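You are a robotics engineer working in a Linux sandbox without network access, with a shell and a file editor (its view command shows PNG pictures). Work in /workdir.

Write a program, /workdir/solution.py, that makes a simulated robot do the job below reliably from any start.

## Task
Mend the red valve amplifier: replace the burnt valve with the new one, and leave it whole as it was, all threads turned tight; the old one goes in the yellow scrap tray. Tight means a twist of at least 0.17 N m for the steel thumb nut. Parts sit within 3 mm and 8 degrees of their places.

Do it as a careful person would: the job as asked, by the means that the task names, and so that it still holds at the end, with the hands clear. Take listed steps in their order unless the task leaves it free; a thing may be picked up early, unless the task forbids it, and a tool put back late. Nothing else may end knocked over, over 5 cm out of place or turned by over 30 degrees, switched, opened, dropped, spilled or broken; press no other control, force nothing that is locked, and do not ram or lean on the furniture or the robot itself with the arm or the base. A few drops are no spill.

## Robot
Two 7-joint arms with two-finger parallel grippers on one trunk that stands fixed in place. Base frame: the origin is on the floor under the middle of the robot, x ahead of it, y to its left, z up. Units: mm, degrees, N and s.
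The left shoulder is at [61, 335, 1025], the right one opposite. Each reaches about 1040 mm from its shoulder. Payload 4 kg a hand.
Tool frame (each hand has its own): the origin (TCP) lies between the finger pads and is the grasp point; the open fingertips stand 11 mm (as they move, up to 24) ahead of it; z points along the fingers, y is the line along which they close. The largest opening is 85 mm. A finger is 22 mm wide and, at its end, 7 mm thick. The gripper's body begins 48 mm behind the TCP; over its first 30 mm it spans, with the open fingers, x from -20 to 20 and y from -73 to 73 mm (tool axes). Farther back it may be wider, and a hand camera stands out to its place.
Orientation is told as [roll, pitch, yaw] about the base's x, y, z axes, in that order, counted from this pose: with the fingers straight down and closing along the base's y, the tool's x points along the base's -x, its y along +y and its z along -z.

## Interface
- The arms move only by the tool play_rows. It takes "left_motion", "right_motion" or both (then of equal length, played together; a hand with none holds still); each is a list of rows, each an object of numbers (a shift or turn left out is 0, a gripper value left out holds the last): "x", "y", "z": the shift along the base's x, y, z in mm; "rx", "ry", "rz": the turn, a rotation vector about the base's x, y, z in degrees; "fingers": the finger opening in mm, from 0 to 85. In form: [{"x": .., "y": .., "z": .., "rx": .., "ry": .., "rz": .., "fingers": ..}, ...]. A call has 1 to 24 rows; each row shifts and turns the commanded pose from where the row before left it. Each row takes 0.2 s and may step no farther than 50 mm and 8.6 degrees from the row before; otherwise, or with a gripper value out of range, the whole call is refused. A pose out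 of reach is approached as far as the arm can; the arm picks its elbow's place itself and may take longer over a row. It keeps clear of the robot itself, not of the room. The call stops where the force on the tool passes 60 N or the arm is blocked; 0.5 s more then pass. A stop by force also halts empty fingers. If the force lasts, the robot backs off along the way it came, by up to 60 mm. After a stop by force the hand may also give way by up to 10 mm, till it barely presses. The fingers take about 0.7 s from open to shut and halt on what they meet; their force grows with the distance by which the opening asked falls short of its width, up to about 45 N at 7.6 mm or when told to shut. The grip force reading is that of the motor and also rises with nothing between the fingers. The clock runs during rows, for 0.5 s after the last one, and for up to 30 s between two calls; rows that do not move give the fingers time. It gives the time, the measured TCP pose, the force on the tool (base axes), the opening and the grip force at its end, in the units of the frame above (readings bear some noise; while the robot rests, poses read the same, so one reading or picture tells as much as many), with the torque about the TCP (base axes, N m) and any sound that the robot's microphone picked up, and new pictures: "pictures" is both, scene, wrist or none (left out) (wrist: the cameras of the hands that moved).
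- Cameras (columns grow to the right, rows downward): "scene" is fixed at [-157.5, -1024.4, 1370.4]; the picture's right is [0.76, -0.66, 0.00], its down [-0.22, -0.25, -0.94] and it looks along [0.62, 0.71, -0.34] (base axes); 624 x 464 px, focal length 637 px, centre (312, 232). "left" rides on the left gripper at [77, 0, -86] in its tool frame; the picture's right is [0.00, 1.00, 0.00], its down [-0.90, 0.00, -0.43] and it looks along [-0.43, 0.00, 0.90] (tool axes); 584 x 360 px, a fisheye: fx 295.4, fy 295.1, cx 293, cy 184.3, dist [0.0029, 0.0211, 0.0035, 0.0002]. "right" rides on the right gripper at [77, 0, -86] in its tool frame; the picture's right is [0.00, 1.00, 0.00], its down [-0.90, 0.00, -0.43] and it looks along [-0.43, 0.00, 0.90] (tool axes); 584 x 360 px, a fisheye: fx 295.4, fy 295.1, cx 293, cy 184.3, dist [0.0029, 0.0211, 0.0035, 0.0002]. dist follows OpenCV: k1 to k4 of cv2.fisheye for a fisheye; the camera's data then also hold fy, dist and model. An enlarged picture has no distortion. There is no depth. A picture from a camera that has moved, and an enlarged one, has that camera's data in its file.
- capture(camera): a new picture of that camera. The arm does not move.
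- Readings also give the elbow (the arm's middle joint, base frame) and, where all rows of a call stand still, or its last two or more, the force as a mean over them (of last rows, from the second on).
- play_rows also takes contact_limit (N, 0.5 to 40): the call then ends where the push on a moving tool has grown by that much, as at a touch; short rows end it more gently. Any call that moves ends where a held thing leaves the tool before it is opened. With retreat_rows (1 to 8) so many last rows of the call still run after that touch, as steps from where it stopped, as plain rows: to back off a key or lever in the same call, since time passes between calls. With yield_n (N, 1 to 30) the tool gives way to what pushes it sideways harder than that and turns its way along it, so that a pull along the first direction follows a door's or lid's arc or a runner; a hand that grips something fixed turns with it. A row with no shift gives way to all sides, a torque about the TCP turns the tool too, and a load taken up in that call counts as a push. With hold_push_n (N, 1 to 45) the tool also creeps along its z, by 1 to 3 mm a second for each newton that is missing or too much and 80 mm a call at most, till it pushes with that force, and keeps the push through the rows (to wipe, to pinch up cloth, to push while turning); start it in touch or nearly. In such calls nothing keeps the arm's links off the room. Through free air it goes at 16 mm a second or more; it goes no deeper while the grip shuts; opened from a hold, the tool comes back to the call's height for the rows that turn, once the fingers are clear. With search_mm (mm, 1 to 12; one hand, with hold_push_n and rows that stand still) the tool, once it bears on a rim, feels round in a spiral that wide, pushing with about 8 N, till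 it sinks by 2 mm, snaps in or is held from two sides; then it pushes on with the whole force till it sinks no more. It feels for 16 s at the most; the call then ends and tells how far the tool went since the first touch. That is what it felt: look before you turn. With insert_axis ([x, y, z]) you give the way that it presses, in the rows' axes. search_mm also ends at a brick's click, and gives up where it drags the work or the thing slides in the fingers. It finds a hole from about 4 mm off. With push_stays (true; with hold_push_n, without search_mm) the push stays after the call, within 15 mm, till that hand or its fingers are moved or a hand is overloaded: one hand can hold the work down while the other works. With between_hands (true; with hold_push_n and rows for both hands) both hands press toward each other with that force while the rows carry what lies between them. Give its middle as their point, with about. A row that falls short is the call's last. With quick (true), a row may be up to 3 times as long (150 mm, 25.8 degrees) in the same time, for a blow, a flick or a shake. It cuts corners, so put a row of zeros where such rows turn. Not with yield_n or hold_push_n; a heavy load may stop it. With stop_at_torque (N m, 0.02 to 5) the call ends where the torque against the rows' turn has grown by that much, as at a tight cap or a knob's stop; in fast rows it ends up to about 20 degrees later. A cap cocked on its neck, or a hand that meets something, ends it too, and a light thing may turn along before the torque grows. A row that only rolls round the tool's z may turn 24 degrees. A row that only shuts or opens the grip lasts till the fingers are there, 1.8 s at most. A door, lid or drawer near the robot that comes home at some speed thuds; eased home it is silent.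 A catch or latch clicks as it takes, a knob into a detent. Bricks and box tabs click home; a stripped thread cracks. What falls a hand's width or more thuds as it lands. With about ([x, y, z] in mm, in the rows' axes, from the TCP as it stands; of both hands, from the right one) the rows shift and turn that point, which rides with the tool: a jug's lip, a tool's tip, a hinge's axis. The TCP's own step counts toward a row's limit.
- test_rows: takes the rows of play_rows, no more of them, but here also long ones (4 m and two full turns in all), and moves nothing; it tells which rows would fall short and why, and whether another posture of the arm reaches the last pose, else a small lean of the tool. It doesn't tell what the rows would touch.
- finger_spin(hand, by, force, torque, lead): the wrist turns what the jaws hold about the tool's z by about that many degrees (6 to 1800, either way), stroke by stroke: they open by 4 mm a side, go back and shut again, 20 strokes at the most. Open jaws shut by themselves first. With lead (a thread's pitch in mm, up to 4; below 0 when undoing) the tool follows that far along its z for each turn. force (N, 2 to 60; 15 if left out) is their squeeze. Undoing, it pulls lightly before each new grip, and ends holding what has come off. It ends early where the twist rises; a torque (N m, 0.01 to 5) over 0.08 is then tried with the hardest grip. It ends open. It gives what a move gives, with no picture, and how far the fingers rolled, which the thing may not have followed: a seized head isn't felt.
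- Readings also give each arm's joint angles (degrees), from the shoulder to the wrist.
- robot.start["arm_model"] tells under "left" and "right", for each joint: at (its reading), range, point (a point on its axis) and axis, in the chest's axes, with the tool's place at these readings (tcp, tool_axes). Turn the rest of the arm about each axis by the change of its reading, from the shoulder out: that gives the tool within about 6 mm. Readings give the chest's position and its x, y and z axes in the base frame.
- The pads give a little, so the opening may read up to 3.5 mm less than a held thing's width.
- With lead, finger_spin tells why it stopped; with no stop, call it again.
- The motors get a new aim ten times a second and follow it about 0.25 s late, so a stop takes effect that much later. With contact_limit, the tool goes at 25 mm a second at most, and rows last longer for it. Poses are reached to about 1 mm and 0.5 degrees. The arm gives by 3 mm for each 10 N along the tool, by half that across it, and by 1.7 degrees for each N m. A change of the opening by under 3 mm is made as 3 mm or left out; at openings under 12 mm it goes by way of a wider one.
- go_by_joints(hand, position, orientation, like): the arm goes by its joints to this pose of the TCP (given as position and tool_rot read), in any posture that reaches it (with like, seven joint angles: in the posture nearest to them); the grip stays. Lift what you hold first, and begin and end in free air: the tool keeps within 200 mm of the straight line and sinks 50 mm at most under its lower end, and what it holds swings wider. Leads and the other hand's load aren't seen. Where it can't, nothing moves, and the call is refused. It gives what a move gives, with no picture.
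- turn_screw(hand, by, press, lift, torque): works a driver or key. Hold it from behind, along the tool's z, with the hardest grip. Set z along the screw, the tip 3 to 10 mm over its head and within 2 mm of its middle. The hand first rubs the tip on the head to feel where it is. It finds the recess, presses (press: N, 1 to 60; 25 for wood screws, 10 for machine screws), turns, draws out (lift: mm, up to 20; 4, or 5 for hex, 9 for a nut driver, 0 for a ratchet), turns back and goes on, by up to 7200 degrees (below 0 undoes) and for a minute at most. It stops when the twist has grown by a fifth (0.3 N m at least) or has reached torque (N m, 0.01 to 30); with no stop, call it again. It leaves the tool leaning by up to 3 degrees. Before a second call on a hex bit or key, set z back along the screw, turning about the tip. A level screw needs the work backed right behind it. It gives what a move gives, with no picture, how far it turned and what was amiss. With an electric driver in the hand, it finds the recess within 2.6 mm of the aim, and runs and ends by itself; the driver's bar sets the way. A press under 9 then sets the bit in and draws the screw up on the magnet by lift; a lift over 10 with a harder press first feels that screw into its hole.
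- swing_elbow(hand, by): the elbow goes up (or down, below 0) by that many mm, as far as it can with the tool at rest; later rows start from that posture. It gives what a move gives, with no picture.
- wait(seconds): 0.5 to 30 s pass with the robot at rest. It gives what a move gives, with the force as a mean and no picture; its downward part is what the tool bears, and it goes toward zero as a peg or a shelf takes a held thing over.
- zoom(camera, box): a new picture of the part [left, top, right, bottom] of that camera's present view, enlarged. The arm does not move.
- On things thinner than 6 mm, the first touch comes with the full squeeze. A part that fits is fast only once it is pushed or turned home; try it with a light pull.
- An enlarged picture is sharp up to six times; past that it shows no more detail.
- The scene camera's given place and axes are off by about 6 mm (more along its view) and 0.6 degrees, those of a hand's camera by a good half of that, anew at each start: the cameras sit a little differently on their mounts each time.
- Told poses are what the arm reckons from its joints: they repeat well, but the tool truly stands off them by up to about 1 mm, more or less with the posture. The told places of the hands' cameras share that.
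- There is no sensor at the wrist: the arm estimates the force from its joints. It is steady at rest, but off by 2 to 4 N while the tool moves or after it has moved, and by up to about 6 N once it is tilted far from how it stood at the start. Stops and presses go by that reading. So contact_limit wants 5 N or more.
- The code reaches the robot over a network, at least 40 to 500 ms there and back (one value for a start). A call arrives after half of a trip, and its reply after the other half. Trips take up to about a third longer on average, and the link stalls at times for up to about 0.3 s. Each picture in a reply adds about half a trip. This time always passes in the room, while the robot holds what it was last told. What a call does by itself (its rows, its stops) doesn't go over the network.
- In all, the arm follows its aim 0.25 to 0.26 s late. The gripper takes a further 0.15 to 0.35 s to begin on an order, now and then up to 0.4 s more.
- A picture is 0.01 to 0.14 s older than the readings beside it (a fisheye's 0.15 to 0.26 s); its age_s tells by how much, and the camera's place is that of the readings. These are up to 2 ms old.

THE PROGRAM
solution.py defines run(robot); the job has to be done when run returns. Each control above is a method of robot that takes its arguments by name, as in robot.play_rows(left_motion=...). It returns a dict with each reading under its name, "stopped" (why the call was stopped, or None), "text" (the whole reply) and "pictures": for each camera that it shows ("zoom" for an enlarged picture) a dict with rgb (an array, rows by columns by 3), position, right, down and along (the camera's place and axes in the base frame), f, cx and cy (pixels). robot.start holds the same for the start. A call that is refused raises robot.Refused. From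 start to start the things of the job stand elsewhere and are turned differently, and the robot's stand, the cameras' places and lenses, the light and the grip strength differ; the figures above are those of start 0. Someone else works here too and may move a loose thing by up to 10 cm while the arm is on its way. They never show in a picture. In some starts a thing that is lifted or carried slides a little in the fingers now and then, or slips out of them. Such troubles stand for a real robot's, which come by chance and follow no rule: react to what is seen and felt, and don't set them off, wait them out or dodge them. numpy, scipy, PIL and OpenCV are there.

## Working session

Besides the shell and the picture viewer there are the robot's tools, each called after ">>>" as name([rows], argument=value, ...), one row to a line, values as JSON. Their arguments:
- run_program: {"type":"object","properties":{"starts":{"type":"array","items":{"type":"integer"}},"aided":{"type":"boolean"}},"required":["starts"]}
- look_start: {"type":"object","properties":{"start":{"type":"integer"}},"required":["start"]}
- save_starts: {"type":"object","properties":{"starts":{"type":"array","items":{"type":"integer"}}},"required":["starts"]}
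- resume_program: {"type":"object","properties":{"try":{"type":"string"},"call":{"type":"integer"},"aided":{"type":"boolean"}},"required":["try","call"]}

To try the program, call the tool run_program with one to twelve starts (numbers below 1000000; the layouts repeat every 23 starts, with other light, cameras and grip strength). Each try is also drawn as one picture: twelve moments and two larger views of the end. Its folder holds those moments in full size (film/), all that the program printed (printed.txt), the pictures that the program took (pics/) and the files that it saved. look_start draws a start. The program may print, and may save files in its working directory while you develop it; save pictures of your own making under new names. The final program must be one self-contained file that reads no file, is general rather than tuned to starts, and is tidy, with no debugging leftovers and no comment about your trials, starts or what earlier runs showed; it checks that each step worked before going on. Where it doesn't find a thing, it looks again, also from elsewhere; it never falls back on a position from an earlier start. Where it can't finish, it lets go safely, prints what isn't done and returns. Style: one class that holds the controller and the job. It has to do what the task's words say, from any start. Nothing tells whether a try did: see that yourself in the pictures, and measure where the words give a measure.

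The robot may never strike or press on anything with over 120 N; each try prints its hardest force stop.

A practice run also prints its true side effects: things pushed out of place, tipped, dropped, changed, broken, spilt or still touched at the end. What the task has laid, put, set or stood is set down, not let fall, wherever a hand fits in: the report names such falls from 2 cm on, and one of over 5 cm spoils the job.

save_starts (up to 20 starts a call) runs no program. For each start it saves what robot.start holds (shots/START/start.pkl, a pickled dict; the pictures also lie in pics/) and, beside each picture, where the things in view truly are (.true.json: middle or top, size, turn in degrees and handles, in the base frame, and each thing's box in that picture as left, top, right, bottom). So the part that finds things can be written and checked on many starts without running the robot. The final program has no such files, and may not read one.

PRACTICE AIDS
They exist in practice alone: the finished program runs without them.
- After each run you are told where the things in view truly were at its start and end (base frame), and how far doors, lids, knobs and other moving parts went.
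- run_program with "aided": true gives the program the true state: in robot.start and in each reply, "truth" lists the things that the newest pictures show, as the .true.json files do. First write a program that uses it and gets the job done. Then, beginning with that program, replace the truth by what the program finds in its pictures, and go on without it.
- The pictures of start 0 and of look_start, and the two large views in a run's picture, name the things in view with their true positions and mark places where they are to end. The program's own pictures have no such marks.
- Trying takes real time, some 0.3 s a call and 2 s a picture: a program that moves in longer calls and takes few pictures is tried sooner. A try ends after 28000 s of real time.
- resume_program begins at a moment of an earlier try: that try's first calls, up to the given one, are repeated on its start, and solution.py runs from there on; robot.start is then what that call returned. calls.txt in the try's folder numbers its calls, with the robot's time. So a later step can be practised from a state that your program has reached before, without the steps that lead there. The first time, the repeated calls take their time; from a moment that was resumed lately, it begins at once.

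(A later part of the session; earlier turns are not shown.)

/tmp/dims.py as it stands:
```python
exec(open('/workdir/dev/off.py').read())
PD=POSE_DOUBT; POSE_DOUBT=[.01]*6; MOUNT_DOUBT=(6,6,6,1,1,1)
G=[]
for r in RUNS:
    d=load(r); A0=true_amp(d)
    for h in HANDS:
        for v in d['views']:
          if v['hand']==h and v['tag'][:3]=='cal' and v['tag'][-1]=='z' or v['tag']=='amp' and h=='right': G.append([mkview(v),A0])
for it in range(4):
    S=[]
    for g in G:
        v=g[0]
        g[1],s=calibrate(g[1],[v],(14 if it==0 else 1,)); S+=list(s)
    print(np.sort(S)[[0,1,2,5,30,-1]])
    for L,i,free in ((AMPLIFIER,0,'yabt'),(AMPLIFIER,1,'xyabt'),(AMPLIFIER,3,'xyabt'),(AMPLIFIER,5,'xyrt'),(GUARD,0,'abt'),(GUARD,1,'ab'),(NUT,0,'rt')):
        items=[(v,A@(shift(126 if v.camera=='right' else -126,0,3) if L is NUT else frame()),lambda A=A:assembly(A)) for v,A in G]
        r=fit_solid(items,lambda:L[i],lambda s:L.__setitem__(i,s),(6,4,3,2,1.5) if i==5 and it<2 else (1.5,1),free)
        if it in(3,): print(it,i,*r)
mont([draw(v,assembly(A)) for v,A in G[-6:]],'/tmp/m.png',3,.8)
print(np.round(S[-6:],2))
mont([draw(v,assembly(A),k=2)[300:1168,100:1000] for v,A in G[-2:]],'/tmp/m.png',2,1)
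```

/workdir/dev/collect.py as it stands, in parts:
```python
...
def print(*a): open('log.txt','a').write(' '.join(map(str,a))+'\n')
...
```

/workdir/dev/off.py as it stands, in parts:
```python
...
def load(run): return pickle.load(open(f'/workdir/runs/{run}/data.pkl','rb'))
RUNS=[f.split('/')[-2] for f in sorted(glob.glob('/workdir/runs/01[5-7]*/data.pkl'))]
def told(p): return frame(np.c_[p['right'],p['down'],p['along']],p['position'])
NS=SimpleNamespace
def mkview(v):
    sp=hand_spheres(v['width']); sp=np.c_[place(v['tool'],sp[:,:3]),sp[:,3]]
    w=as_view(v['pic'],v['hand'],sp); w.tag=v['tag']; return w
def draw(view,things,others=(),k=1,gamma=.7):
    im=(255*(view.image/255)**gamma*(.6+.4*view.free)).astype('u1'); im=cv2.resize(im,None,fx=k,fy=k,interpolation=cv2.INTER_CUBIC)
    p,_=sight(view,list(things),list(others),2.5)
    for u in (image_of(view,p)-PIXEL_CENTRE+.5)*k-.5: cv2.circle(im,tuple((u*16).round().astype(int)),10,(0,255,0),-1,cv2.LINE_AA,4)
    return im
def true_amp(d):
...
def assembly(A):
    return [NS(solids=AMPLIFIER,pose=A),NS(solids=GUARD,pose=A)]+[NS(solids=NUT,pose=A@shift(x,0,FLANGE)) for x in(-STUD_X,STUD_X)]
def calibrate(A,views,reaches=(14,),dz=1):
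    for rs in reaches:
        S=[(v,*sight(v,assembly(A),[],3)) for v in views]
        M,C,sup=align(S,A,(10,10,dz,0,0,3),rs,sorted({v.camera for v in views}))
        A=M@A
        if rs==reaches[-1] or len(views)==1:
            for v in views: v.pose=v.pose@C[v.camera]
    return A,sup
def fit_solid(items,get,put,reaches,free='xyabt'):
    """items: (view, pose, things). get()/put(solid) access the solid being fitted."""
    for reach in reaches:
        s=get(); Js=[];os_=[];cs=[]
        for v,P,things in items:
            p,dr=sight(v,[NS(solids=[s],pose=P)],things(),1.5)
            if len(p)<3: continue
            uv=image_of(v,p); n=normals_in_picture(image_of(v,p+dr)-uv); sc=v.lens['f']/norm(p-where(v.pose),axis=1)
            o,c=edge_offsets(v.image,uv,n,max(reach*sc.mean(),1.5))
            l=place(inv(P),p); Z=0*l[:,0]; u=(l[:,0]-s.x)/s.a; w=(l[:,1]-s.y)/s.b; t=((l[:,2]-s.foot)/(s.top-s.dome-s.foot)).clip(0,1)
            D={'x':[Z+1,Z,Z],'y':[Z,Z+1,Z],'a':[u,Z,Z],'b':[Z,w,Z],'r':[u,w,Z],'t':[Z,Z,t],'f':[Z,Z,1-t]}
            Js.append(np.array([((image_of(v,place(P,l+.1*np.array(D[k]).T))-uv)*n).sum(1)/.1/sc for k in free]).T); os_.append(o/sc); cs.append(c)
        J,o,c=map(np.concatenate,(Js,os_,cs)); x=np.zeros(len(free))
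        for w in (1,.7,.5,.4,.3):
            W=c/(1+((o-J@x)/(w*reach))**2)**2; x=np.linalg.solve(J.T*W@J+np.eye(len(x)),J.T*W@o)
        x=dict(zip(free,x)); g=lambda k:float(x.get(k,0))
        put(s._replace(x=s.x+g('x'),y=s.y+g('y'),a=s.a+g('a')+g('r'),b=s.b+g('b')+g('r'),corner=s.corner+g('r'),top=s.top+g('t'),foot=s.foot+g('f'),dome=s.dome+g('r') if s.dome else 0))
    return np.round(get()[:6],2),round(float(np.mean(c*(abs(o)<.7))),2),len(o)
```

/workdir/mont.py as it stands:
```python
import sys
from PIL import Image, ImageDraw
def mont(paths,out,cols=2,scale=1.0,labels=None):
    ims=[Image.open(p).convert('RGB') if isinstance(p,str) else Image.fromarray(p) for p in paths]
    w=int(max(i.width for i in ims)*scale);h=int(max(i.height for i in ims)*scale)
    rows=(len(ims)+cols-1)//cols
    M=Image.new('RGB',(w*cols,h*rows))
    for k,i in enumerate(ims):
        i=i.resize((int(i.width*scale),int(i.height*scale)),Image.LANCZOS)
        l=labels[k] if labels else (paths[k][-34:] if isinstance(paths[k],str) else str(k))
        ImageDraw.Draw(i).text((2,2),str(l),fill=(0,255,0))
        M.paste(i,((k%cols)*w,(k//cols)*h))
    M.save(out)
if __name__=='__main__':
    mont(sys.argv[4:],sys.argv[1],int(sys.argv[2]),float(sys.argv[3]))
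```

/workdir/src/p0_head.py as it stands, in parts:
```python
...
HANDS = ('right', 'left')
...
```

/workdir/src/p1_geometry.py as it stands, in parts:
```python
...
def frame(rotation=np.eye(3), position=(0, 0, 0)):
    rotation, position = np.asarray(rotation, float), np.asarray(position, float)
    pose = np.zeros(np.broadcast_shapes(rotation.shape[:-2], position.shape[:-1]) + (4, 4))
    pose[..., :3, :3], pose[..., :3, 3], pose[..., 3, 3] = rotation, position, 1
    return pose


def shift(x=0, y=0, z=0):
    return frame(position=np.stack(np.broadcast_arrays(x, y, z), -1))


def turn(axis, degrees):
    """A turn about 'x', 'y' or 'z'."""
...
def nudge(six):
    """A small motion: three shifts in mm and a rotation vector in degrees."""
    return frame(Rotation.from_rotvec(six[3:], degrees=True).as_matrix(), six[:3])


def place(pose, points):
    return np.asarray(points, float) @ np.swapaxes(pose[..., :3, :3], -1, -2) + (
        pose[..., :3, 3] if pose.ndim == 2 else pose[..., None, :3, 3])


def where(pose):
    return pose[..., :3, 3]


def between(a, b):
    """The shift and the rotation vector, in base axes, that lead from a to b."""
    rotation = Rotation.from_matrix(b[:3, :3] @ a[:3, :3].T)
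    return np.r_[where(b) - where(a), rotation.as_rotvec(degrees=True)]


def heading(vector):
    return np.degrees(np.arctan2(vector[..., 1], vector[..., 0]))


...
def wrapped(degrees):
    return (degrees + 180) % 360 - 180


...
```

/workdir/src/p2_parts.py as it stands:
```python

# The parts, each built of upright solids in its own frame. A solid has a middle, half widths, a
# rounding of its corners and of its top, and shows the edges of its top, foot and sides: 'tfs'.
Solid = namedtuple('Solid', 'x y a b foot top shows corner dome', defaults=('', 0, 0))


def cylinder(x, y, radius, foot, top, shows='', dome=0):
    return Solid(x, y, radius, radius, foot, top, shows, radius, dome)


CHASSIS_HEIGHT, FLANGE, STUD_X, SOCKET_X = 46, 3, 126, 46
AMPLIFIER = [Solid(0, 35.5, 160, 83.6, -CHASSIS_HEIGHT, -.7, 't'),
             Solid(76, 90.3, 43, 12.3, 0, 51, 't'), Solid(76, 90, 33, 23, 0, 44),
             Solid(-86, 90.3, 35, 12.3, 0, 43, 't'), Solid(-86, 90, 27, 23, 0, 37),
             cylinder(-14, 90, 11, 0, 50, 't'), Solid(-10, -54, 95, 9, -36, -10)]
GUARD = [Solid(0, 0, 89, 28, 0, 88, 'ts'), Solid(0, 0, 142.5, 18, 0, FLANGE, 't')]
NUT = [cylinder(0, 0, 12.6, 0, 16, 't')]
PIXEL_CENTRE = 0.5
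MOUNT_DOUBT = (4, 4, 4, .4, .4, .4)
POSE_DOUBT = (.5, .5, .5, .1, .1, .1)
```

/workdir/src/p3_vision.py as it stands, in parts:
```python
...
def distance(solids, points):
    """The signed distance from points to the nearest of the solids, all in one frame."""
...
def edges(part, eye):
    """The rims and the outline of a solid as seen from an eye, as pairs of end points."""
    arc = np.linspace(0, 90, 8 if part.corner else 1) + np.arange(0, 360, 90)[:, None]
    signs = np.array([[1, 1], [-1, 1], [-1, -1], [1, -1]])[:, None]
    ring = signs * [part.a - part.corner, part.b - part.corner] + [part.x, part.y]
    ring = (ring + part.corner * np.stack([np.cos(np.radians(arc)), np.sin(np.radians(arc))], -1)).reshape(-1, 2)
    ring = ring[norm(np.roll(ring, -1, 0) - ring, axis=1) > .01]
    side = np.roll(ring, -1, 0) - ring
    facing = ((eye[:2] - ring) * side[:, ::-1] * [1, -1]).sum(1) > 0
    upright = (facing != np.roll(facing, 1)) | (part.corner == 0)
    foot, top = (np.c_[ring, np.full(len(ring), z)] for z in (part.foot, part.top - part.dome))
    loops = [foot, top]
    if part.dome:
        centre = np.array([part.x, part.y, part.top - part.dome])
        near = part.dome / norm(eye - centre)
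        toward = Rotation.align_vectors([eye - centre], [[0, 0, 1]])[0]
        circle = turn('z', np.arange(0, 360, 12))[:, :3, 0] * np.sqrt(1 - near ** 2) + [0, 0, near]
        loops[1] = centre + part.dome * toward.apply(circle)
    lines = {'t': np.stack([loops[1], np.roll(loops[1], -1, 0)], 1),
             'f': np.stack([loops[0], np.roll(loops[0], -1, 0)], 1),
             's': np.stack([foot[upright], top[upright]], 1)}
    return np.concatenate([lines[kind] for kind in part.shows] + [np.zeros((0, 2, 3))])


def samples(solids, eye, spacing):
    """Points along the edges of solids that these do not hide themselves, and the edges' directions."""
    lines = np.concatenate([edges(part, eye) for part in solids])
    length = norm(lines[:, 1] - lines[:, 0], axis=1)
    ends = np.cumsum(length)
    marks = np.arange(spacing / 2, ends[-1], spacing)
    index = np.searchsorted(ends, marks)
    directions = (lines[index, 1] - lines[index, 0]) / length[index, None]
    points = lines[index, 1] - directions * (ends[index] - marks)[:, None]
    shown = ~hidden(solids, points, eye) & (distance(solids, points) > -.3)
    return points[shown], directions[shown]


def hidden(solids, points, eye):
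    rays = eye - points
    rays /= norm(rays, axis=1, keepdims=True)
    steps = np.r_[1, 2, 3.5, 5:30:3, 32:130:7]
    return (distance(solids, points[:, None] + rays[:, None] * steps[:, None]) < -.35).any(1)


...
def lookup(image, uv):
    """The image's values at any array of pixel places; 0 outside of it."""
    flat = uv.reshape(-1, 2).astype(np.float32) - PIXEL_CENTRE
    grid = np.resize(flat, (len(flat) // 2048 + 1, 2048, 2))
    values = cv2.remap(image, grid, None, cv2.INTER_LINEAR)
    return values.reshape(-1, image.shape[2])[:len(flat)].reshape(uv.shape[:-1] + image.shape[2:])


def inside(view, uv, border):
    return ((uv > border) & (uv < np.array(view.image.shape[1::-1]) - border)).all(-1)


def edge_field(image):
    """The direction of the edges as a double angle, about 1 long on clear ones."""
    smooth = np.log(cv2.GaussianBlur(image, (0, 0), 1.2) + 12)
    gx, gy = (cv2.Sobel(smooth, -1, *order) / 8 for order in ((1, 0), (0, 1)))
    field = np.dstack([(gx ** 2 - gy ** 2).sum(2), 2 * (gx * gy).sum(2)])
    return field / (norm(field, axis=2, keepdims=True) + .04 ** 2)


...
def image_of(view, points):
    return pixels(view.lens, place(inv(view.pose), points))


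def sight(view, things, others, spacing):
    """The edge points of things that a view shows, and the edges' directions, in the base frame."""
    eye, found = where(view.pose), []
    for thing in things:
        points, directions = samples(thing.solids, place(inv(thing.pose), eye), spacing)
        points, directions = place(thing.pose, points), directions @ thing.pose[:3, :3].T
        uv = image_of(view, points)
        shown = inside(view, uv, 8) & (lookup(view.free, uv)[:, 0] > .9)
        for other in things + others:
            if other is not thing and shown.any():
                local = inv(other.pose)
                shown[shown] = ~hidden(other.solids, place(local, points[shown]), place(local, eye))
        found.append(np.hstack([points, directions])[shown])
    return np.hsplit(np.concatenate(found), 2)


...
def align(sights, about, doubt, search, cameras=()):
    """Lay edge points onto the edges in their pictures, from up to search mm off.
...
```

View /tmp/m.png

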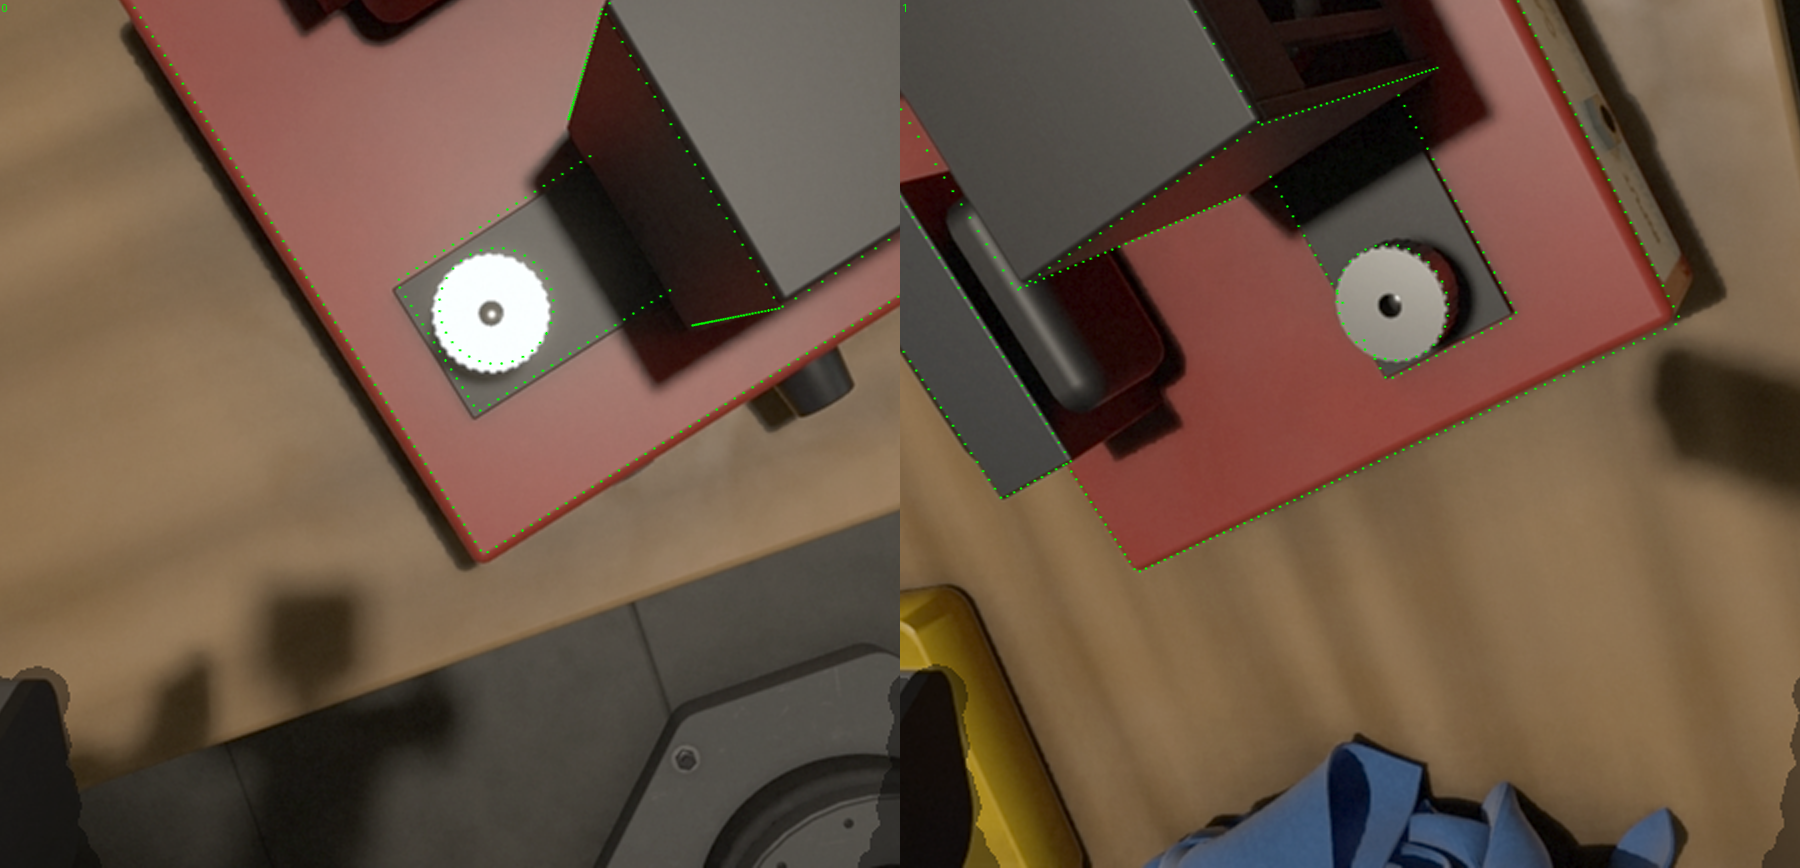

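```bash
cd /workdir && python - <<'E'
s=open('src/p3_vision.py').read()
a=s.index('def samples('); b=s.index('def hidden(')
s=s[:a]+'''def samples(solids, eye, count):
    """Points along the edges of each solid that the solids do not hide, and the edges' directions."""
    found = []
    for lines in (edges(part, eye) for part in solids if part.shows):
        length = norm(lines[:, 1] - lines[:, 0], axis=1)
        ends = np.cumsum(length)
        marks = (np.arange(count) + .5) / count * ends[-1]
        index = np.searchsorted(ends, marks)
        directions = (lines[index, 1] - lines[index, 0]) / length[index, None]
        found.append(np.c_[lines[index, 1] - directions * (ends[index] - marks)[:, None], directions])
    points, directions = np.hsplit(np.concatenate(found), 2)
    shown = ~hidden(solids, points, eye) & (distance(solids, points) > -.3)
    return points[shown], directions[shown]


'''+s[b:]
s=s.replace("others, spacing):","others, count=100):").replace("eye), spacing)","eye), count)").replace(" + [np.zeros((0, 2, 3))])",")")
open('src/p3_vision.py','w').write(s)
s=open('dev/off.py').read()
s=s.replace("list(others),2.5)","list(others))").replace("assembly(A),[],3)","assembly(A),[])").replace("things(),1.5)","things())")
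open('dev/off.py','w').write(s)
s=open('src/p2_parts.py').read()
s=s.replace("cylinder(-14, 90, 11, 0, 50, 't')","cylinder(-8, 88, 12, 0, 52)")
open('src/p2_parts.py','w').write(s)
E
sed -i "s/(AMPLIFIER,5,'xyrt'),//" /tmp/dims.py; python /tmp/dims.py
cat > /tmp/cal.py <<'E'
exec(open('/workdir/dev/off.py').read())
for dz in (.05,1,10):
  E=[]
  for r in RUNS:
    d=load(r); A0=true_amp(d)
    for h in HANDS:
        V=[mkview(v) for v in d['views'] if v['hand']==h and (v['tag'][:3]=='cal' and v['tag'][-1]=='z')]
        A,sup=calibrate(A0@nudge(np.array([3,-3,0,0,0,1])),V,dz=dz)
        N=shift(126 if h=='right' else -126); E.append(between(A0@N,A@N)[[0,1,2,5]])
        if dz==1: print(r,h,sup,E[-1],between(frame(),inv(V[0].told)@V[0].pose))
  print(dz,np.mean(E[::2],0),np.std(E[::2],0),np.mean(E[1::2],0),np.std(E[1::2],0))
E
python /tmp/cal.py
```

```text
[0.76 0.76 0.77 0.78 0.84 0.91]
[0.77 0.78 0.78 0.8  0.89 0.97]
[0.77 0.77 0.78 0.79 0.89 0.97]
[0.77 0.78 0.78 0.8  0.9  0.97]
3 0 [  0.    35.54 159.53  83.8  -46.    -1.12] 0.83 2930
3 1 [75.8  90.45 43.05 12.39  0.   50.83] 0.87 3343
3 3 [-85.66  90.49  35.02  12.33   0.    42.73] 0.83 3447
3 0 [ 0.    0.   88.39 27.66  0.   88.02] 0.8 2995
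3 1 [  0.     0.   141.87  18.04   0.     3.  ] 0.8 1354
3 0 [ 0.    0.   12.66 12.66  0.   16.11] 0.92 6300
[0.89 0.95 0.93 0.89 0.95 0.78]
0.05 [-0.18  0.33  0.    0.6 ] [1.   0.79 0.   0.25] [-0.87  0.04  0.   -0.34] [0.58 0.64 0.   0.27]
015_start1 right [0.83 0.85 0.91] [ 0.2   0.49 -0.18  0.48] [ 2.52  0.63 -2.98 -0.06 -0.25 -0.14]
015_start1 left [0.86 0.87 0.76] [-1.54  0.22  0.02 -0.62] [ 1.18 -0.1   0.37  0.15 -0.06  0.01]
015_start23 right [0.8  0.86 0.87] [-2.05 -1.38 -0.12  0.61] [-0.83  0.   -2.02  0.18 -0.19 -0.2 ]
015_start23 left [0.82 0.81 0.79] [-0.31  1.01 -0.12 -0.19] [ 1.64  0.58 -1.82  0.24  0.15  0.05]
016_start12 right [0.76 0.85 0.82] [ 1.66  1.15 -0.25  0.48] [ 0.61 -0.23 -4.61 -0.01  0.19 -0.08]
016_start12 left [0.82 0.84 0.74] [-1.29  0.78  0.3  -0.64] [ 1.52 -1.52  4.33 -0.07 -0.08 -0.01]
016_start13 right [0.77 0.84 0.87] [-1.32  1.28  0.04  0.38] [ 3.41  0.32  0.66  0.25 -0.05 -0.13]
016_start13 left [0.82 0.83 0.77] [-0.89 -0.02  0.22  0.05] [-2.56  1.21  4.17  0.27 -0.09  0.1 ]
016_start4 right [0.77 0.86 0.82] [ 0.31 -0.44  0.18  0.37] [-0.98 -5.1   0.37  0.19 -0.1  -0.18]
016_start4 left [0.79 0.85 0.73] [-0.82 -0.97  0.12 -0.2 ] [ 2.22  1.09  2.51 -0.18 -0.01 -0.05]
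016_start5 right [0.72 0.88 0.86] [-0.78  0.54  0.22  0.63] [-1.61 -2.41  2.35  0.02  0.08 -0.08]
016_start5 left [0.81 0.81 0.74] [ 0.02  0.15  0.07 -0.6 ] [ 1.27  0.03  1.11  0.17 -0.07 -0.  ]
016_start6 right [0.8  0.8  0.78] [0.33 0.44 0.15 0.49] [ 3.22  1.16  2.82 -0.12  0.23 -0.07]
016_start6 left [0.81 0.83 0.79] [-0.09 -0.18 -0.23 -0.64] [ 2.11  0.87 -3.35  0.04 -0.   -0.09]
016_start7 right [0.77 0.88 0.84] [-0.03 -0.09  0.22  1.26] [-1.87 -2.45  2.42  0.13  0.06 -0.03]
016_start7 left [0.89 0.84 0.7 ] [-1.65  0.42  0.18 -0.02] [-1.82 -1.17  2.45  0.04 -0.11 -0.06]
016_start9 right [0.74 0.88 0.85] [-0.02  0.9   0.1   0.66] [ 0.73 -5.06 -0.85  0.09  0.08 -0.09]
016_start9 left [0.86 0.84 0.78] [-1.54 -0.9   0.25 -0.17] [-1.14  3.55  5.9  -0.05 -0.08 -0.06]
1 [-0.19  0.32  0.04  0.6 ] [1.01 0.79 0.17 0.25] [-0.9   0.05  0.09 -0.34] [0.61 0.64 0.17 0.27]
10 [-0.33  0.25  0.48  0.59] [1.36 0.88 2.3  0.26] [-1.28  0.18  1.19 -0.34] [1.18 0.66 2.2  0.27]
```

```bash
cd /workdir && python - <<'E'
s=open('src/p2_parts.py').read()
s=s.replace("35.5, 160, 83.6, -CHASSIS_HEIGHT, -.7","35.5, 159.6, 83.8, -CHASSIS_HEIGHT, -1").replace("76, 90.3, 43, 12.3, 0, 51","76, 90.5, 43, 12.4, 0, 51").replace("-86, 90.3, 35, 12.3, 0, 43","-85.8, 90.5, 35, 12.4, 0, 43").replace("89, 28, 0, 88","88.4, 27.7, 0, 88").replace("142.5, 18","142, 18")
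open('src/p2_parts.py','w').write(s)
E
python /tmp/dims.py | tail -8; python /tmp/cal.py | grep -v start
```

```text
[0.6  0.77 0.78 0.8  0.89 0.97]
3 0 [  0.    35.61 159.52  83.98 -46.    -1.29] 0.83 2933
3 1 [75.63 90.55 43.11 12.41  0.   50.87] 0.88 3343
3 3 [-85.52  90.48  35.09  12.35   0.    43.01] 0.83 3441
3 0 [ 0.    0.   88.34 27.6   0.   88.12] 0.81 2997
3 1 [  0.     0.   141.84  18.07   0.     3.  ] 0.81 1350
3 0 [ 0.    0.   12.68 12.68  0.   16.1 ] 0.92 6300
[0.87 0.95 0.89 0.93 0.96 0.86]
0.05 [-0.18  0.38  0.    0.42] [1.01 0.77 0.   0.26] [-0.83  0.03  0.   -0.11] [0.57 0.63 0.   0.2 ]
1 [-0.18  0.37  0.01  0.42] [1.02 0.77 0.16 0.27] [-0.84  0.03  0.05 -0.11] [0.6  0.63 0.16 0.2 ]
10 [-0.21  0.35  0.09  0.41] [1.31 0.83 2.15 0.26] [-1.04  0.09  0.61 -0.11] [1.14 0.66 2.13 0.2 ]
```

```bash
cd /workdir && cat >> src/p3_vision.py <<'E'


def chart(centre, radius, height):
    """A square grid of points on a level plane."""
    steps = np.arange(-radius, radius + CELL, CELL)
    return np.dstack(np.broadcast_arrays(centre[0] + steps, centre[1] + steps[:, None], height))


def from_above(view, grid):
    """A view redrawn on a grid, and where it shows that grid."""
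    uv = image_of(view, grid)
    return lookup(view.image, uv), lookup(view.free, uv)[..., 0] * inside(view, uv, 5)


def seek(solids, stances, height, views, centre, radius, count):
    """The poses near a centre at which the outline of the solids at some height fits the views best."""
    size = int(max(np.hypot(abs(part.x) + part.a, abs(part.y) + part.b) + part.top for part in solids) / CELL)
    grid = chart(centre, radius + size * CELL, height)
    pictures, shown = zip(*(from_above(view, grid) for view in views))
    field = sum(edge_field(picture) * part[..., None] for picture, part in zip(pictures, shown))
    field = cv2.GaussianBlur(field / np.maximum(sum(shown), 1)[..., None], (0, 0), 1)
    scores = []
    for stance in stances:
        points, directions = samples(solids, place(inv(stance), [0, 0, 5000]), 200)
        points, (x, y, _) = place(stance, points), stance[:3, :3] @ directions.T
        level = abs(points[:, 2] - height) < 10
        template = np.zeros((2 * size + 1, 2 * size + 1, 2), np.float32)
        columns, rows = np.round(points[level, :2] / CELL + size).astype(int).T
        template[rows, columns] = np.c_[y * y - x * x, -2 * x * y][level]
        scores.append(cv2.matchTemplate(field, template, cv2.TM_CCORR) / norm(template, axis=2).sum())
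    scores = np.array(scores)
    peaks = np.argwhere(scores == ndimage.maximum_filter(scores, (5, 9, 9), mode='wrap'))
    peaks = peaks[np.argsort(-scores[tuple(peaks.T)])[:count]]
    return [shift(*grid[row + size, column + size, :2]) @ stances[k] for k, row, column in peaks]
E
cat >> src/p2_parts.py <<'E'
CELL = 1.5
VALVE = [cylinder(0, 0, 16, 11, 29, 'tfs'), cylinder(0, 0, 15, 29, 79, 'ts', 15), cylinder(0, 0, 9.5, 0, 11, 's')]
HOLDER = [Solid(0, 0, 28, 28, 0, 25, 't'), cylinder(0, 0, 10, 24, 25, 't')]
TRAY = [Solid(0, 0, 65, 75, 0, 30, 't', 10)]
E
cat >> dev/off.py <<'E'
def find(solids,stances,height,views,centre,radius,others=[],count=5,mid=(0,0,0),verbose=False):
    out=[]
    for P in seek(solids,stances,height,views,centre,radius,count):
        S=[(v,*sight(v,[NS(solids=solids,pose=P)],others)) for v in views]; S=[s for s in S if len(s[1])>30]
        if not S: continue
        M,_,sup=align(S,shift(*place(P,mid)),(5,5,.5,0,0,8),3)
        out.append((sup.mean(),M@P,sup))
    out.sort(key=lambda o:-o[0]); return out
def calibrated(r):
    d=load(r); A0=true_amp(d); V=[mkview(v) for v in d['views']]; As={}
    for h in HANDS:
        C=[v for v in V if v.camera==h and v.tag[:3]=='cal' and v.tag[-1]=='z']
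        if not C: continue
        As[h],_=calibrate(A0,C); m=inv(C[0].told)@C[0].pose
        for v in V:
            if v.camera==h: v.pose=v.told@m
    return d,V,As['right']
LYING=[shift(z=766)@turn('z',a)@turn('y',90)@shift(z=-39.5) for a in range(0,360,10)]
def flat(span,z=750,step=8): return [shift(z=z)@turn('z',a) for a in np.arange(0,span,step)]
E
cat > /tmp/f.py <<'E'
exec(open('/workdir/dev/off.py').read())
IV=[];IH=[];IT=[];ims=[]
for r in RUNS:
    d,V,A=calibrated(r); T=d['truth']; pick=lambda *t:[v for v in V if v.tag in t and v.camera=='right']
    far=pick('side','far','amp'); near=pick('valve1z','valve2z'); c=place(A,[400,30,0])
    t=time.time()
    H=find(HOLDER,flat(90),775,far,c,260,assembly(A)); t1=time.time()-t
    N=find(VALVE,LYING,766,far,c,260,assembly(A)+[NS(solids=HOLDER,pose=H[0][1])],mid=(0,0,39.5))
    e=lambda P,mid,n:place(P,mid)[:2]-T[n]['centre'][:2] if n in T else None
    print(r,'holder',np.array([h[0] for h in H]),e(H[0][1],(0,0,0),'wooden valve holder'),'valve',np.array([h[0] for h in N]),e(N[0][1],(0,0,39.5),'new valve'),round(t1,1),round(time.time()-t,1))
    if near:
        ho=NS(solids=HOLDER,pose=H[0][1])
        N=find(VALVE,LYING,766,near,place(N[0][1],(0,0,39.5)),30,[ho],mid=(0,0,39.5)); print('    near',np.array([h[0] for h in N]),N[0][2],e(N[0][1],(0,0,39.5),'new valve'))
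        IV+=[(v,N[0][1],lambda ho=ho:[ho]) for v in near]
        H=find(HOLDER,flat(90),775,near,where(ho.pose),20); IH+=[(v,H[0][1],lambda:[]) for v in near]
    tv=[v for v in V if v.tag=='trayz']; tt=T['yellow scrap tray']; tc=tt.get('top') or tt['centre']
    Y=find(TRAY,flat(180,step=5),780,tv,tc,60); print('    tray',np.array([h[0] for h in Y]),where(Y[0][1])[:2]-tc[:2],wrapped(heading(Y[0][1][:,0])-tt['yaw'])); IT+=[(tv[0],Y[0][1],lambda:[])]
for it in range(2):
  for L,i,free,I in ((VALVE,0,'rtf',IV),(VALVE,1,'rt',IV),(VALVE,2,'r',IV),(HOLDER,0,'ab',IH),(HOLDER,1,'r',IH),(TRAY,0,'ab',IT)):
    print(fit_solid(I,lambda:L[i],lambda s:L.__setitem__(i,s),(2,1.5,1),free))
mont([draw(v,[NS(solids=VALVE,pose=P)]+o(),o())[100:484,100:484] for v,P,o in IV[:6]]+[draw(v,[NS(solids=TRAY,pose=P)])[100:484,100:484] for v,P,o in IT[:2]],'/tmp/m.png',4,1.2)
E
python /tmp/f.py
```

```text
015_start1 holder [0.95 0.61 0.31 0.3  0.23] [-0.   0.3] valve [0.64 0.35 0.32 0.2  0.16] [0.14 0.14] 0.4 1.3
    near [0.71 0.39 0.35 0.27 0.15] [0.76 0.66] [0.33 0.48]
    tray [0.69 0.53 0.52 0.44 0.26] [-4.48 -0.68] 179.60984925911458
015_start23 holder [0.96 0.3  0.3  0.25 0.22] [-3.47  0.28] valve [0.41 0.4  0.37 0.32 0.3 ] [-251.69   -3.79] 0.5 1.5Traceback (most recent call last):
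  File "/tmp/f.py", line 13, in <module>
    N=find(VALVE,LYING,766,near,place(N[0][1],(0,0,39.5)),30,[ho],mid=(0,0,39.5)); print('    near',np.array([h[0] for h in N]),N[0][2],e(N[0][1],(0,0,39.5),'new valve'))
                                                                                                                                ~^^^
IndexError: list index out of range
```

View /tmp/m.png

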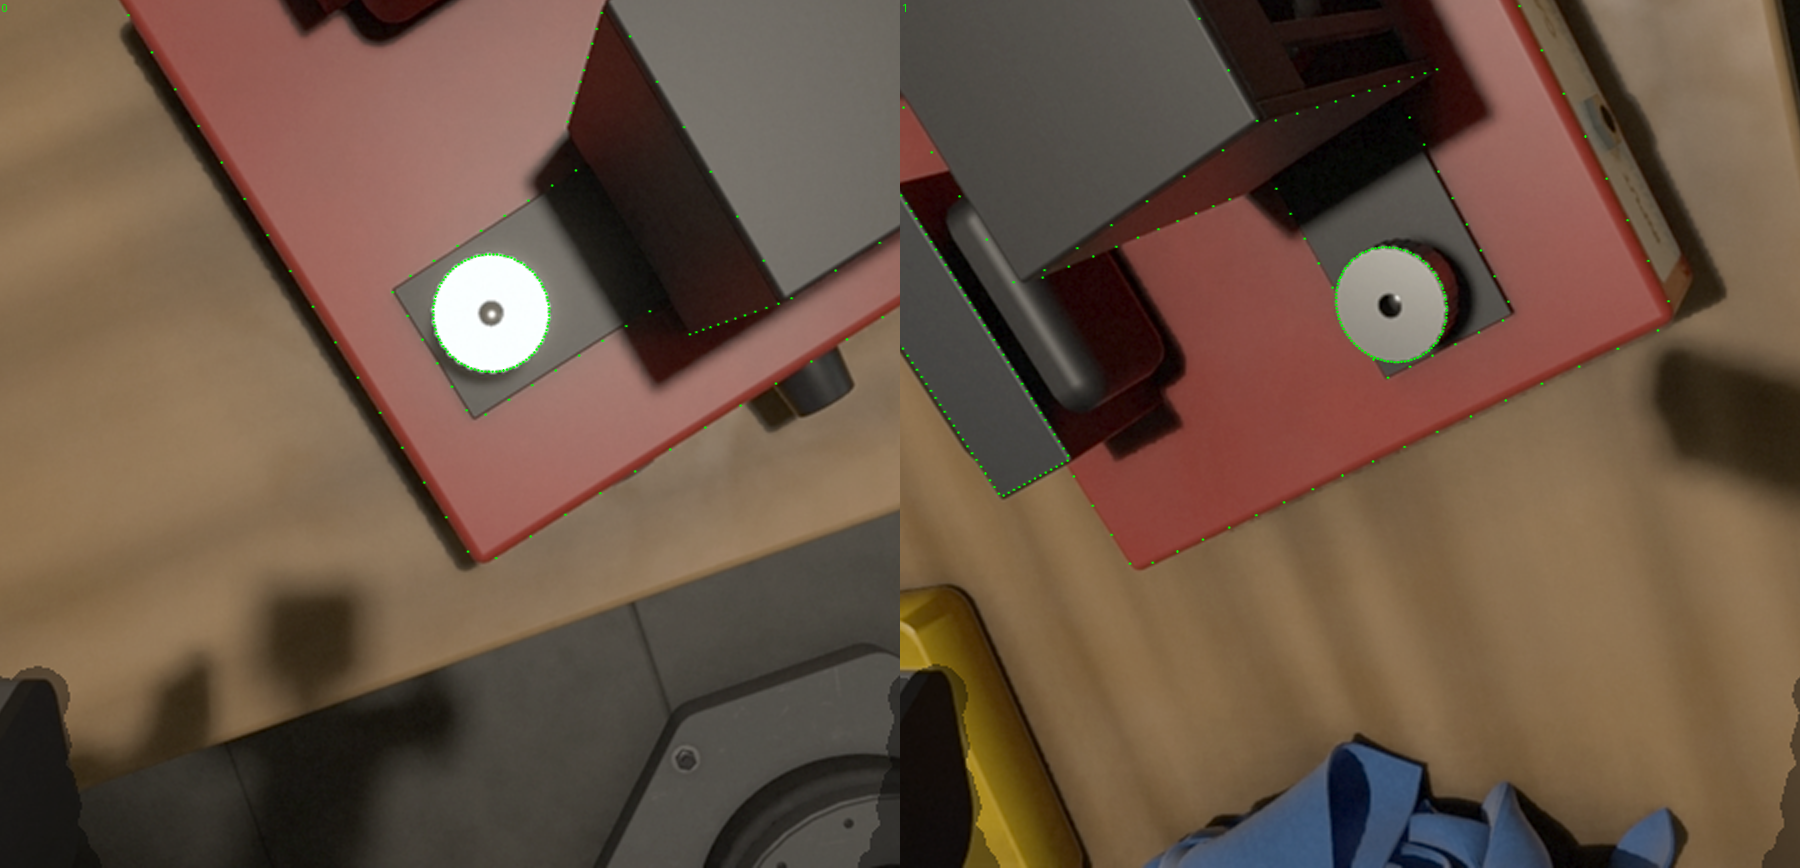

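```bash
cd /workdir && cat > /tmp/f.py <<'E'
exec(open('/workdir/dev/off.py').read())
IV=[];IH=[];IT=[];ims=[]
for r in RUNS:
    d,V,A=calibrated(r); T=d['truth']; pick=lambda *t:[v for v in V if v.tag in t and v.camera=='right']
    near=pick('valve1z','valve2z')
    e=lambda P,mid,n:place(P,mid)[:2]-T[n]['centre'][:2] if n in T else None
    if near:
        H=find(HOLDER,flat(90),775,near,T['new valve']['centre'],100); IH+=[(v,H[0][1],lambda:[]) for v in near]
        ho=NS(solids=HOLDER,pose=H[0][1])
        N=find(VALVE,LYING,766,near,T['new valve']['centre'],40,[ho],mid=(0,0,39.5)); print(r,'near',np.array([h[0] for h in N]),N[0][2],e(N[0][1],(0,0,39.5),'new valve'),'holder',H[0][2],e(H[0][1],(0,0,0),'wooden valve holder'))
        IV+=[[v,N[0][1],lambda ho=ho:[ho]] for v in near]
    tv=[v for v in V if v.tag=='trayz']; tt=T['yellow scrap tray']; tc=tt.get('top') or tt['centre']
    Y=find(TRAY,flat(180,step=5),780,tv,tc,60); print('    tray',np.array([h[0] for h in Y]),where(Y[0][1])[:2]-tc[:2],round(wrapped(2*(heading(Y[0][1][:,0])-tt['yaw']))/2,1)); IT+=[[tv[0],Y[0][1],lambda:[]]]
for it in range(4):
  for I,L in ((IV,VALVE),(IH,HOLDER),(IT,TRAY)):
    for k,(v,P,o) in enumerate(I):
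      S=sight(v,[NS(solids=L,pose=P)],o())
      if len(S[0])>30: I[k]=(v,align([(v,*S)],shift(*where(P)),(3,3,.3,0,0,3),1)[0]@P,o)
  for L,i,free,I in ((VALVE,0,'rtf',IV),(VALVE,1,'rt',IV),(VALVE,2,'r',IV),(HOLDER,0,'ab',IH),(HOLDER,1,'r',IH),(TRAY,0,'ab',IT)):
    r=fit_solid(I,lambda:L[i],lambda s:L.__setitem__(i,s),(2,1.5,1),free)
    if it==3: print(r)
mont([draw(v,[NS(solids=VALVE,pose=P)]+o(),o())[100:484,100:484] for v,P,o in IV[:6]]+[draw(v,[NS(solids=TRAY,pose=P)])[100:484,100:484] for v,P,o in IT[:2]],'/tmp/m.png',4,1.2)
E
python /tmp/f.py
```

```text
015_start1 near [0.72 0.35 0.33 0.19 0.15] [0.78 0.67] [0.33 0.49] holder [0.64 0.84] [-0.77  1.19]
    tray [0.69 0.53 0.52 0.44 0.26] [-4.48 -0.68] -0.4
015_start23 near [0.61 0.4  0.4  0.22 0.17] [0.63 0.59] [-3.37 -0.92] holder [0.6  0.69] [-1.69 -0.68]
    tray [0.54 0.51 0.48 0.26 0.14] [-3.72  1.31] 1.6
016_start12 near [0.35 0.3  0.3  0.28 0.28] [0.35] [ -2.8  -17.14] holder [0.85] [0.97 1.53]
    tray [0.9  0.41 0.38 0.37 0.36] [-2.93  3.52] 0.3
016_start13 near [0.53 0.41 0.34 0.24 0.23] [0.57 0.49] [-1.91  1.82] holder [0.66 0.8 ] [0.44 1.51]
    tray [0.64 0.51 0.41 0.38 0.3 ] [-2.78  2.19] 0.2
016_start4 near [0.67 0.38 0.33 0.32 0.28] [0.74 0.6 ] [ 0.49 -0.32] holder [0.69 0.85] [-0.32 -0.95]
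    tray [0.91 0.62 0.42 0.36 0.31] [-3.41  0.41] 0.1
016_start5 near [0.65 0.4  0.37 0.29 0.21] [0.64 0.66] [-1.02 -0.36] holder [0.73 0.7 ] [-0.62 -0.15]
    tray [0.7  0.34 0.32 0.32 0.27] [-4.02  0.07] -0.3
016_start6 near [0.63 0.57 0.38 0.37 0.36] [0.66 0.6 ] [ 0.94 -0.5 ] holder [0.75 0.88] [1.57 0.88]
    tray [0.48 0.38 0.36 0.3  0.18] [-2.81  0.39] -1.3
016_start7 near [0.39 0.37 0.34 0.27 0.2 ] [0.39] [ 0.72 -0.65] holder [0.28] [-167.48   16.82]
    tray [0.61 0.47 0.46 0.35 0.32] [-22.51  -1.9 ] 0.3
016_start9 near [0.61 0.38 0.33 0.21 0.17] [0.61] [0.33 0.86] holder [0.74] [-0.23  0.39]
    tray [0.91 0.59 0.58 0.58 0.43] [-4.39 -0.99] 0.1
(array([ 0.  ,  0.  , 15.87, 15.87, 11.07, 28.19]), 0.54, 1213)
(array([ 0.  ,  0.  , 14.9 , 14.9 , 29.  , 79.03]), 0.81, 1122)
(array([ 0. ,  0. ,  9.1,  9.1,  0. , 11. ]), 0.62, 1500)
(array([ 0.  ,  0.  , 27.51, 27.55,  0.  , 25.  ]), 0.91, 1351)
(array([ 0.  ,  0.  , 10.33, 10.33, 24.  , 25.  ]), 0.9, 1475)
(array([ 0.  ,  0.  , 64.93, 75.03,  0.  , 30.  ]), 0.72, 900)
```

View /tmp/m.png

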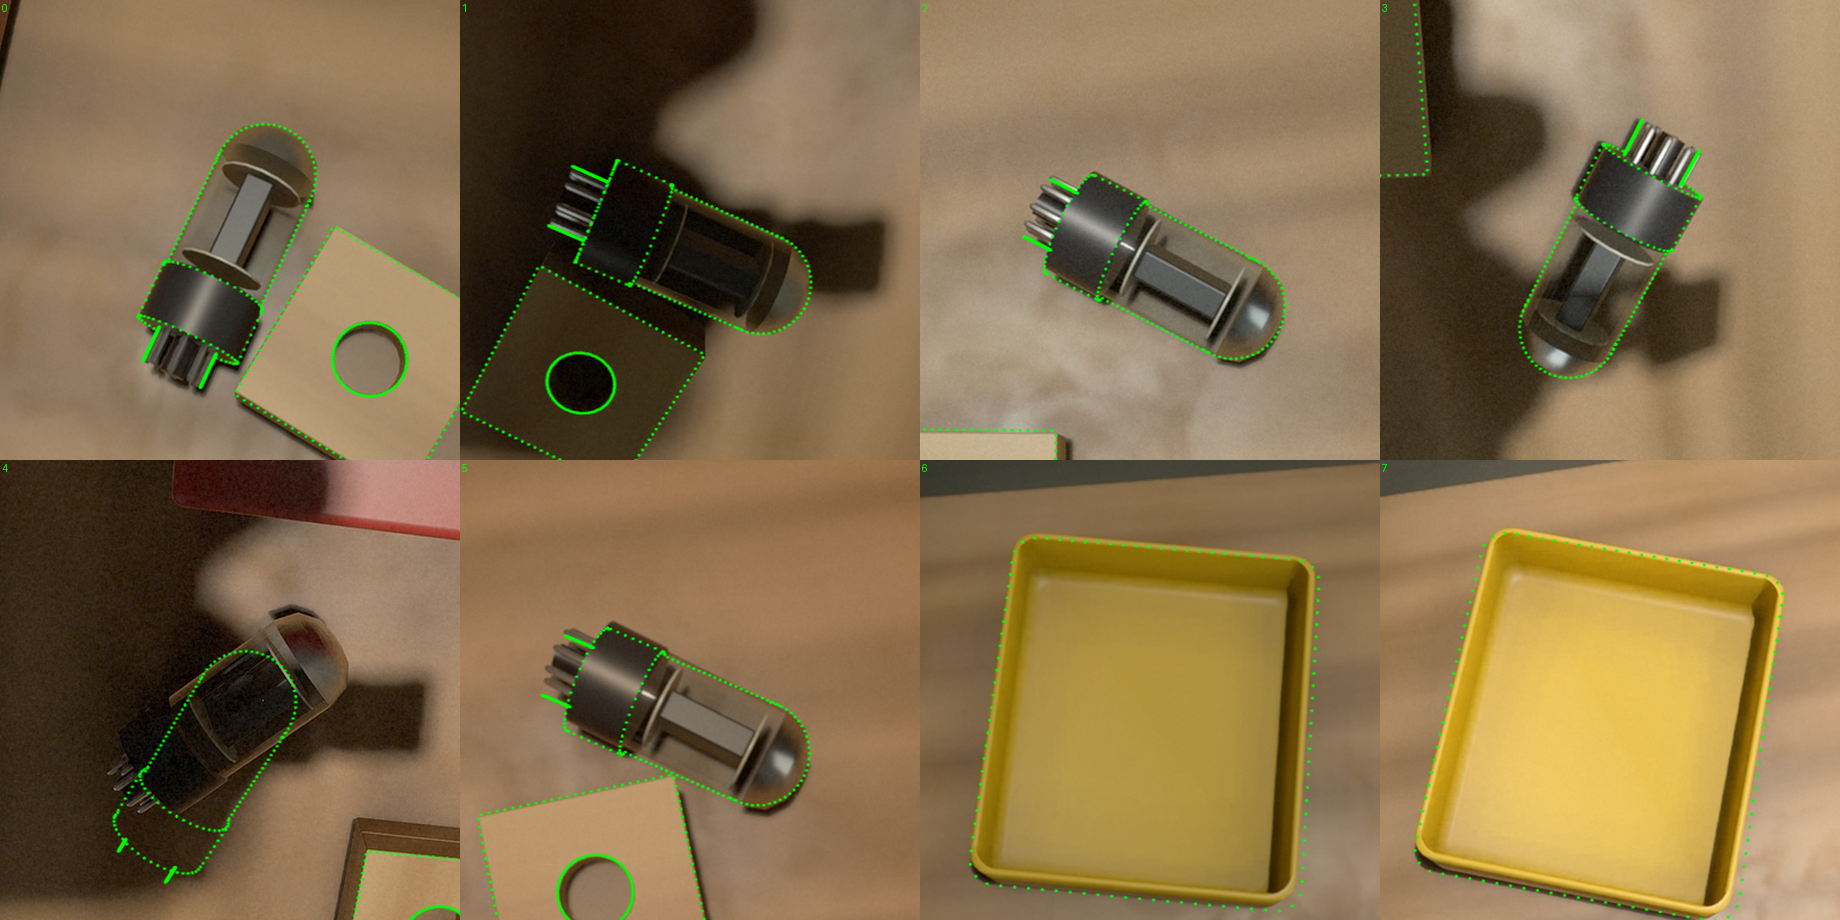

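```bash
cd /workdir && python - <<'E'
s=open('src/p3_vision.py').read()
s=s.replace("marks = (np.arange(count) + .5) / count * ends[-1]","marks = np.arange(.5, ends[-1], max(ends[-1] / count, 1))")
s=s.replace('''def chart(centre, radius, height):''','''def chart(centre, radius, height, cell=CELL):''').replace("np.arange(-radius, radius + CELL, CELL)","np.arange(-radius, radius + cell, cell)")
open('src/p3_vision.py','w').write(s)
s=open('src/p2_parts.py').read()
s=s[:s.index('VALVE =')]+'''VALVE = [cylinder(0, 0, 15.9, 11, 28.2, 'tfs'), cylinder(0, 0, 14.9, 28.2, 79, 'ts', 14.9), cylinder(0, 0, 9.2, 0, 11, 's')]
HOLDER = [Solid(0, 0, 27.6, 27.6, 0, 25, 't'), cylinder(0, 0, 10.3, 24, 25, 't')]
TRAY = [Solid(0, 0, 62.5, 72.5, 0, 30, 't', 9)]
'''
open('src/p2_parts.py','w').write(s)
E
cat > /tmp/g.py <<'E'
exec(open('/workdir/dev/off.py').read())
ims=[]
for r in RUNS[:9:2]:
    d,V,A=calibrated(r); grid=chart(where(A),760,750,4)[100:320]
    grid=chart(where(A),760,750,4)[:,120:310]
    vs=[v for v in V if v.tag in('amp','side','far','tray')]
    bare=np.zeros(grid.shape[:2]); col=np.zeros(grid.shape); n=np.zeros(grid.shape[:2])
    for v in vs:
        im,sh=from_above(v,grid); rays=where(v.pose)-grid; sh=(sh>.9)&(rays[...,2]>.55*norm(rays,axis=2))
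        L=np.log(im+5); near=(norm(grid-where(A),axis=2)<420)&sh
        R,G,B=np.moveaxis(L,2,0); woody=near&(R-G>.1)&(R-G<.5)&(G-B>.15)&(G-B<.9)&(R>np.log(70))
        med=np.median(L[woody],0); D=L-med; print(r,v.tag,np.exp(med).round(),np.percentile((R-G)[woody],[2,50,98]),np.percentile((G-B)[woody],[2,50,98]))
        rg=D[...,0]-D[...,1]; gb=D[...,1]-D[...,2]
        b=sh&(abs(rg)<.17)&(gb<.25)&(gb>-.35)&(D[...,0]>-.75)
        bare+=b; col+=im*sh[...,None]; n+=sh
    col=(col/np.maximum(n,1)[...,None]).astype('u1')
    ims+=[np.rot90(col).copy(),np.rot90(np.dstack([np.minimum(bare,2)*127]*3).astype('u1')).copy()]
mont(ims,'/tmp/m.png',2,1.7)
E
python /tmp/g.py | awk 'NR%3==0'
```

```text
015_start1 far [190. 144.  89.] [0.19 0.28 0.33] [0.28 0.48 0.6 ]
016_start12 amp [197. 146.  95.] [0.13 0.29 0.36] [0.2  0.43 0.55]
016_start12 side [199. 146.  97.] [0.12 0.31 0.37] [0.16 0.39 0.52]
016_start4 side [219. 169. 113.] [0.12 0.25 0.35] [0.21 0.39 0.57]
016_start4 tray [217. 166. 109.] [0.13 0.27 0.33] [0.18 0.4  0.79]
016_start6 far [196. 148.  96.] [0.18 0.28 0.34] [0.23 0.43 0.57]
016_start9 amp [209. 155.  98.] [0.11 0.29 0.35] [0.16 0.46 0.55]
016_start9 side [198. 155. 104.] [0.13 0.25 0.35] [0.2  0.38 0.5 ]
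```

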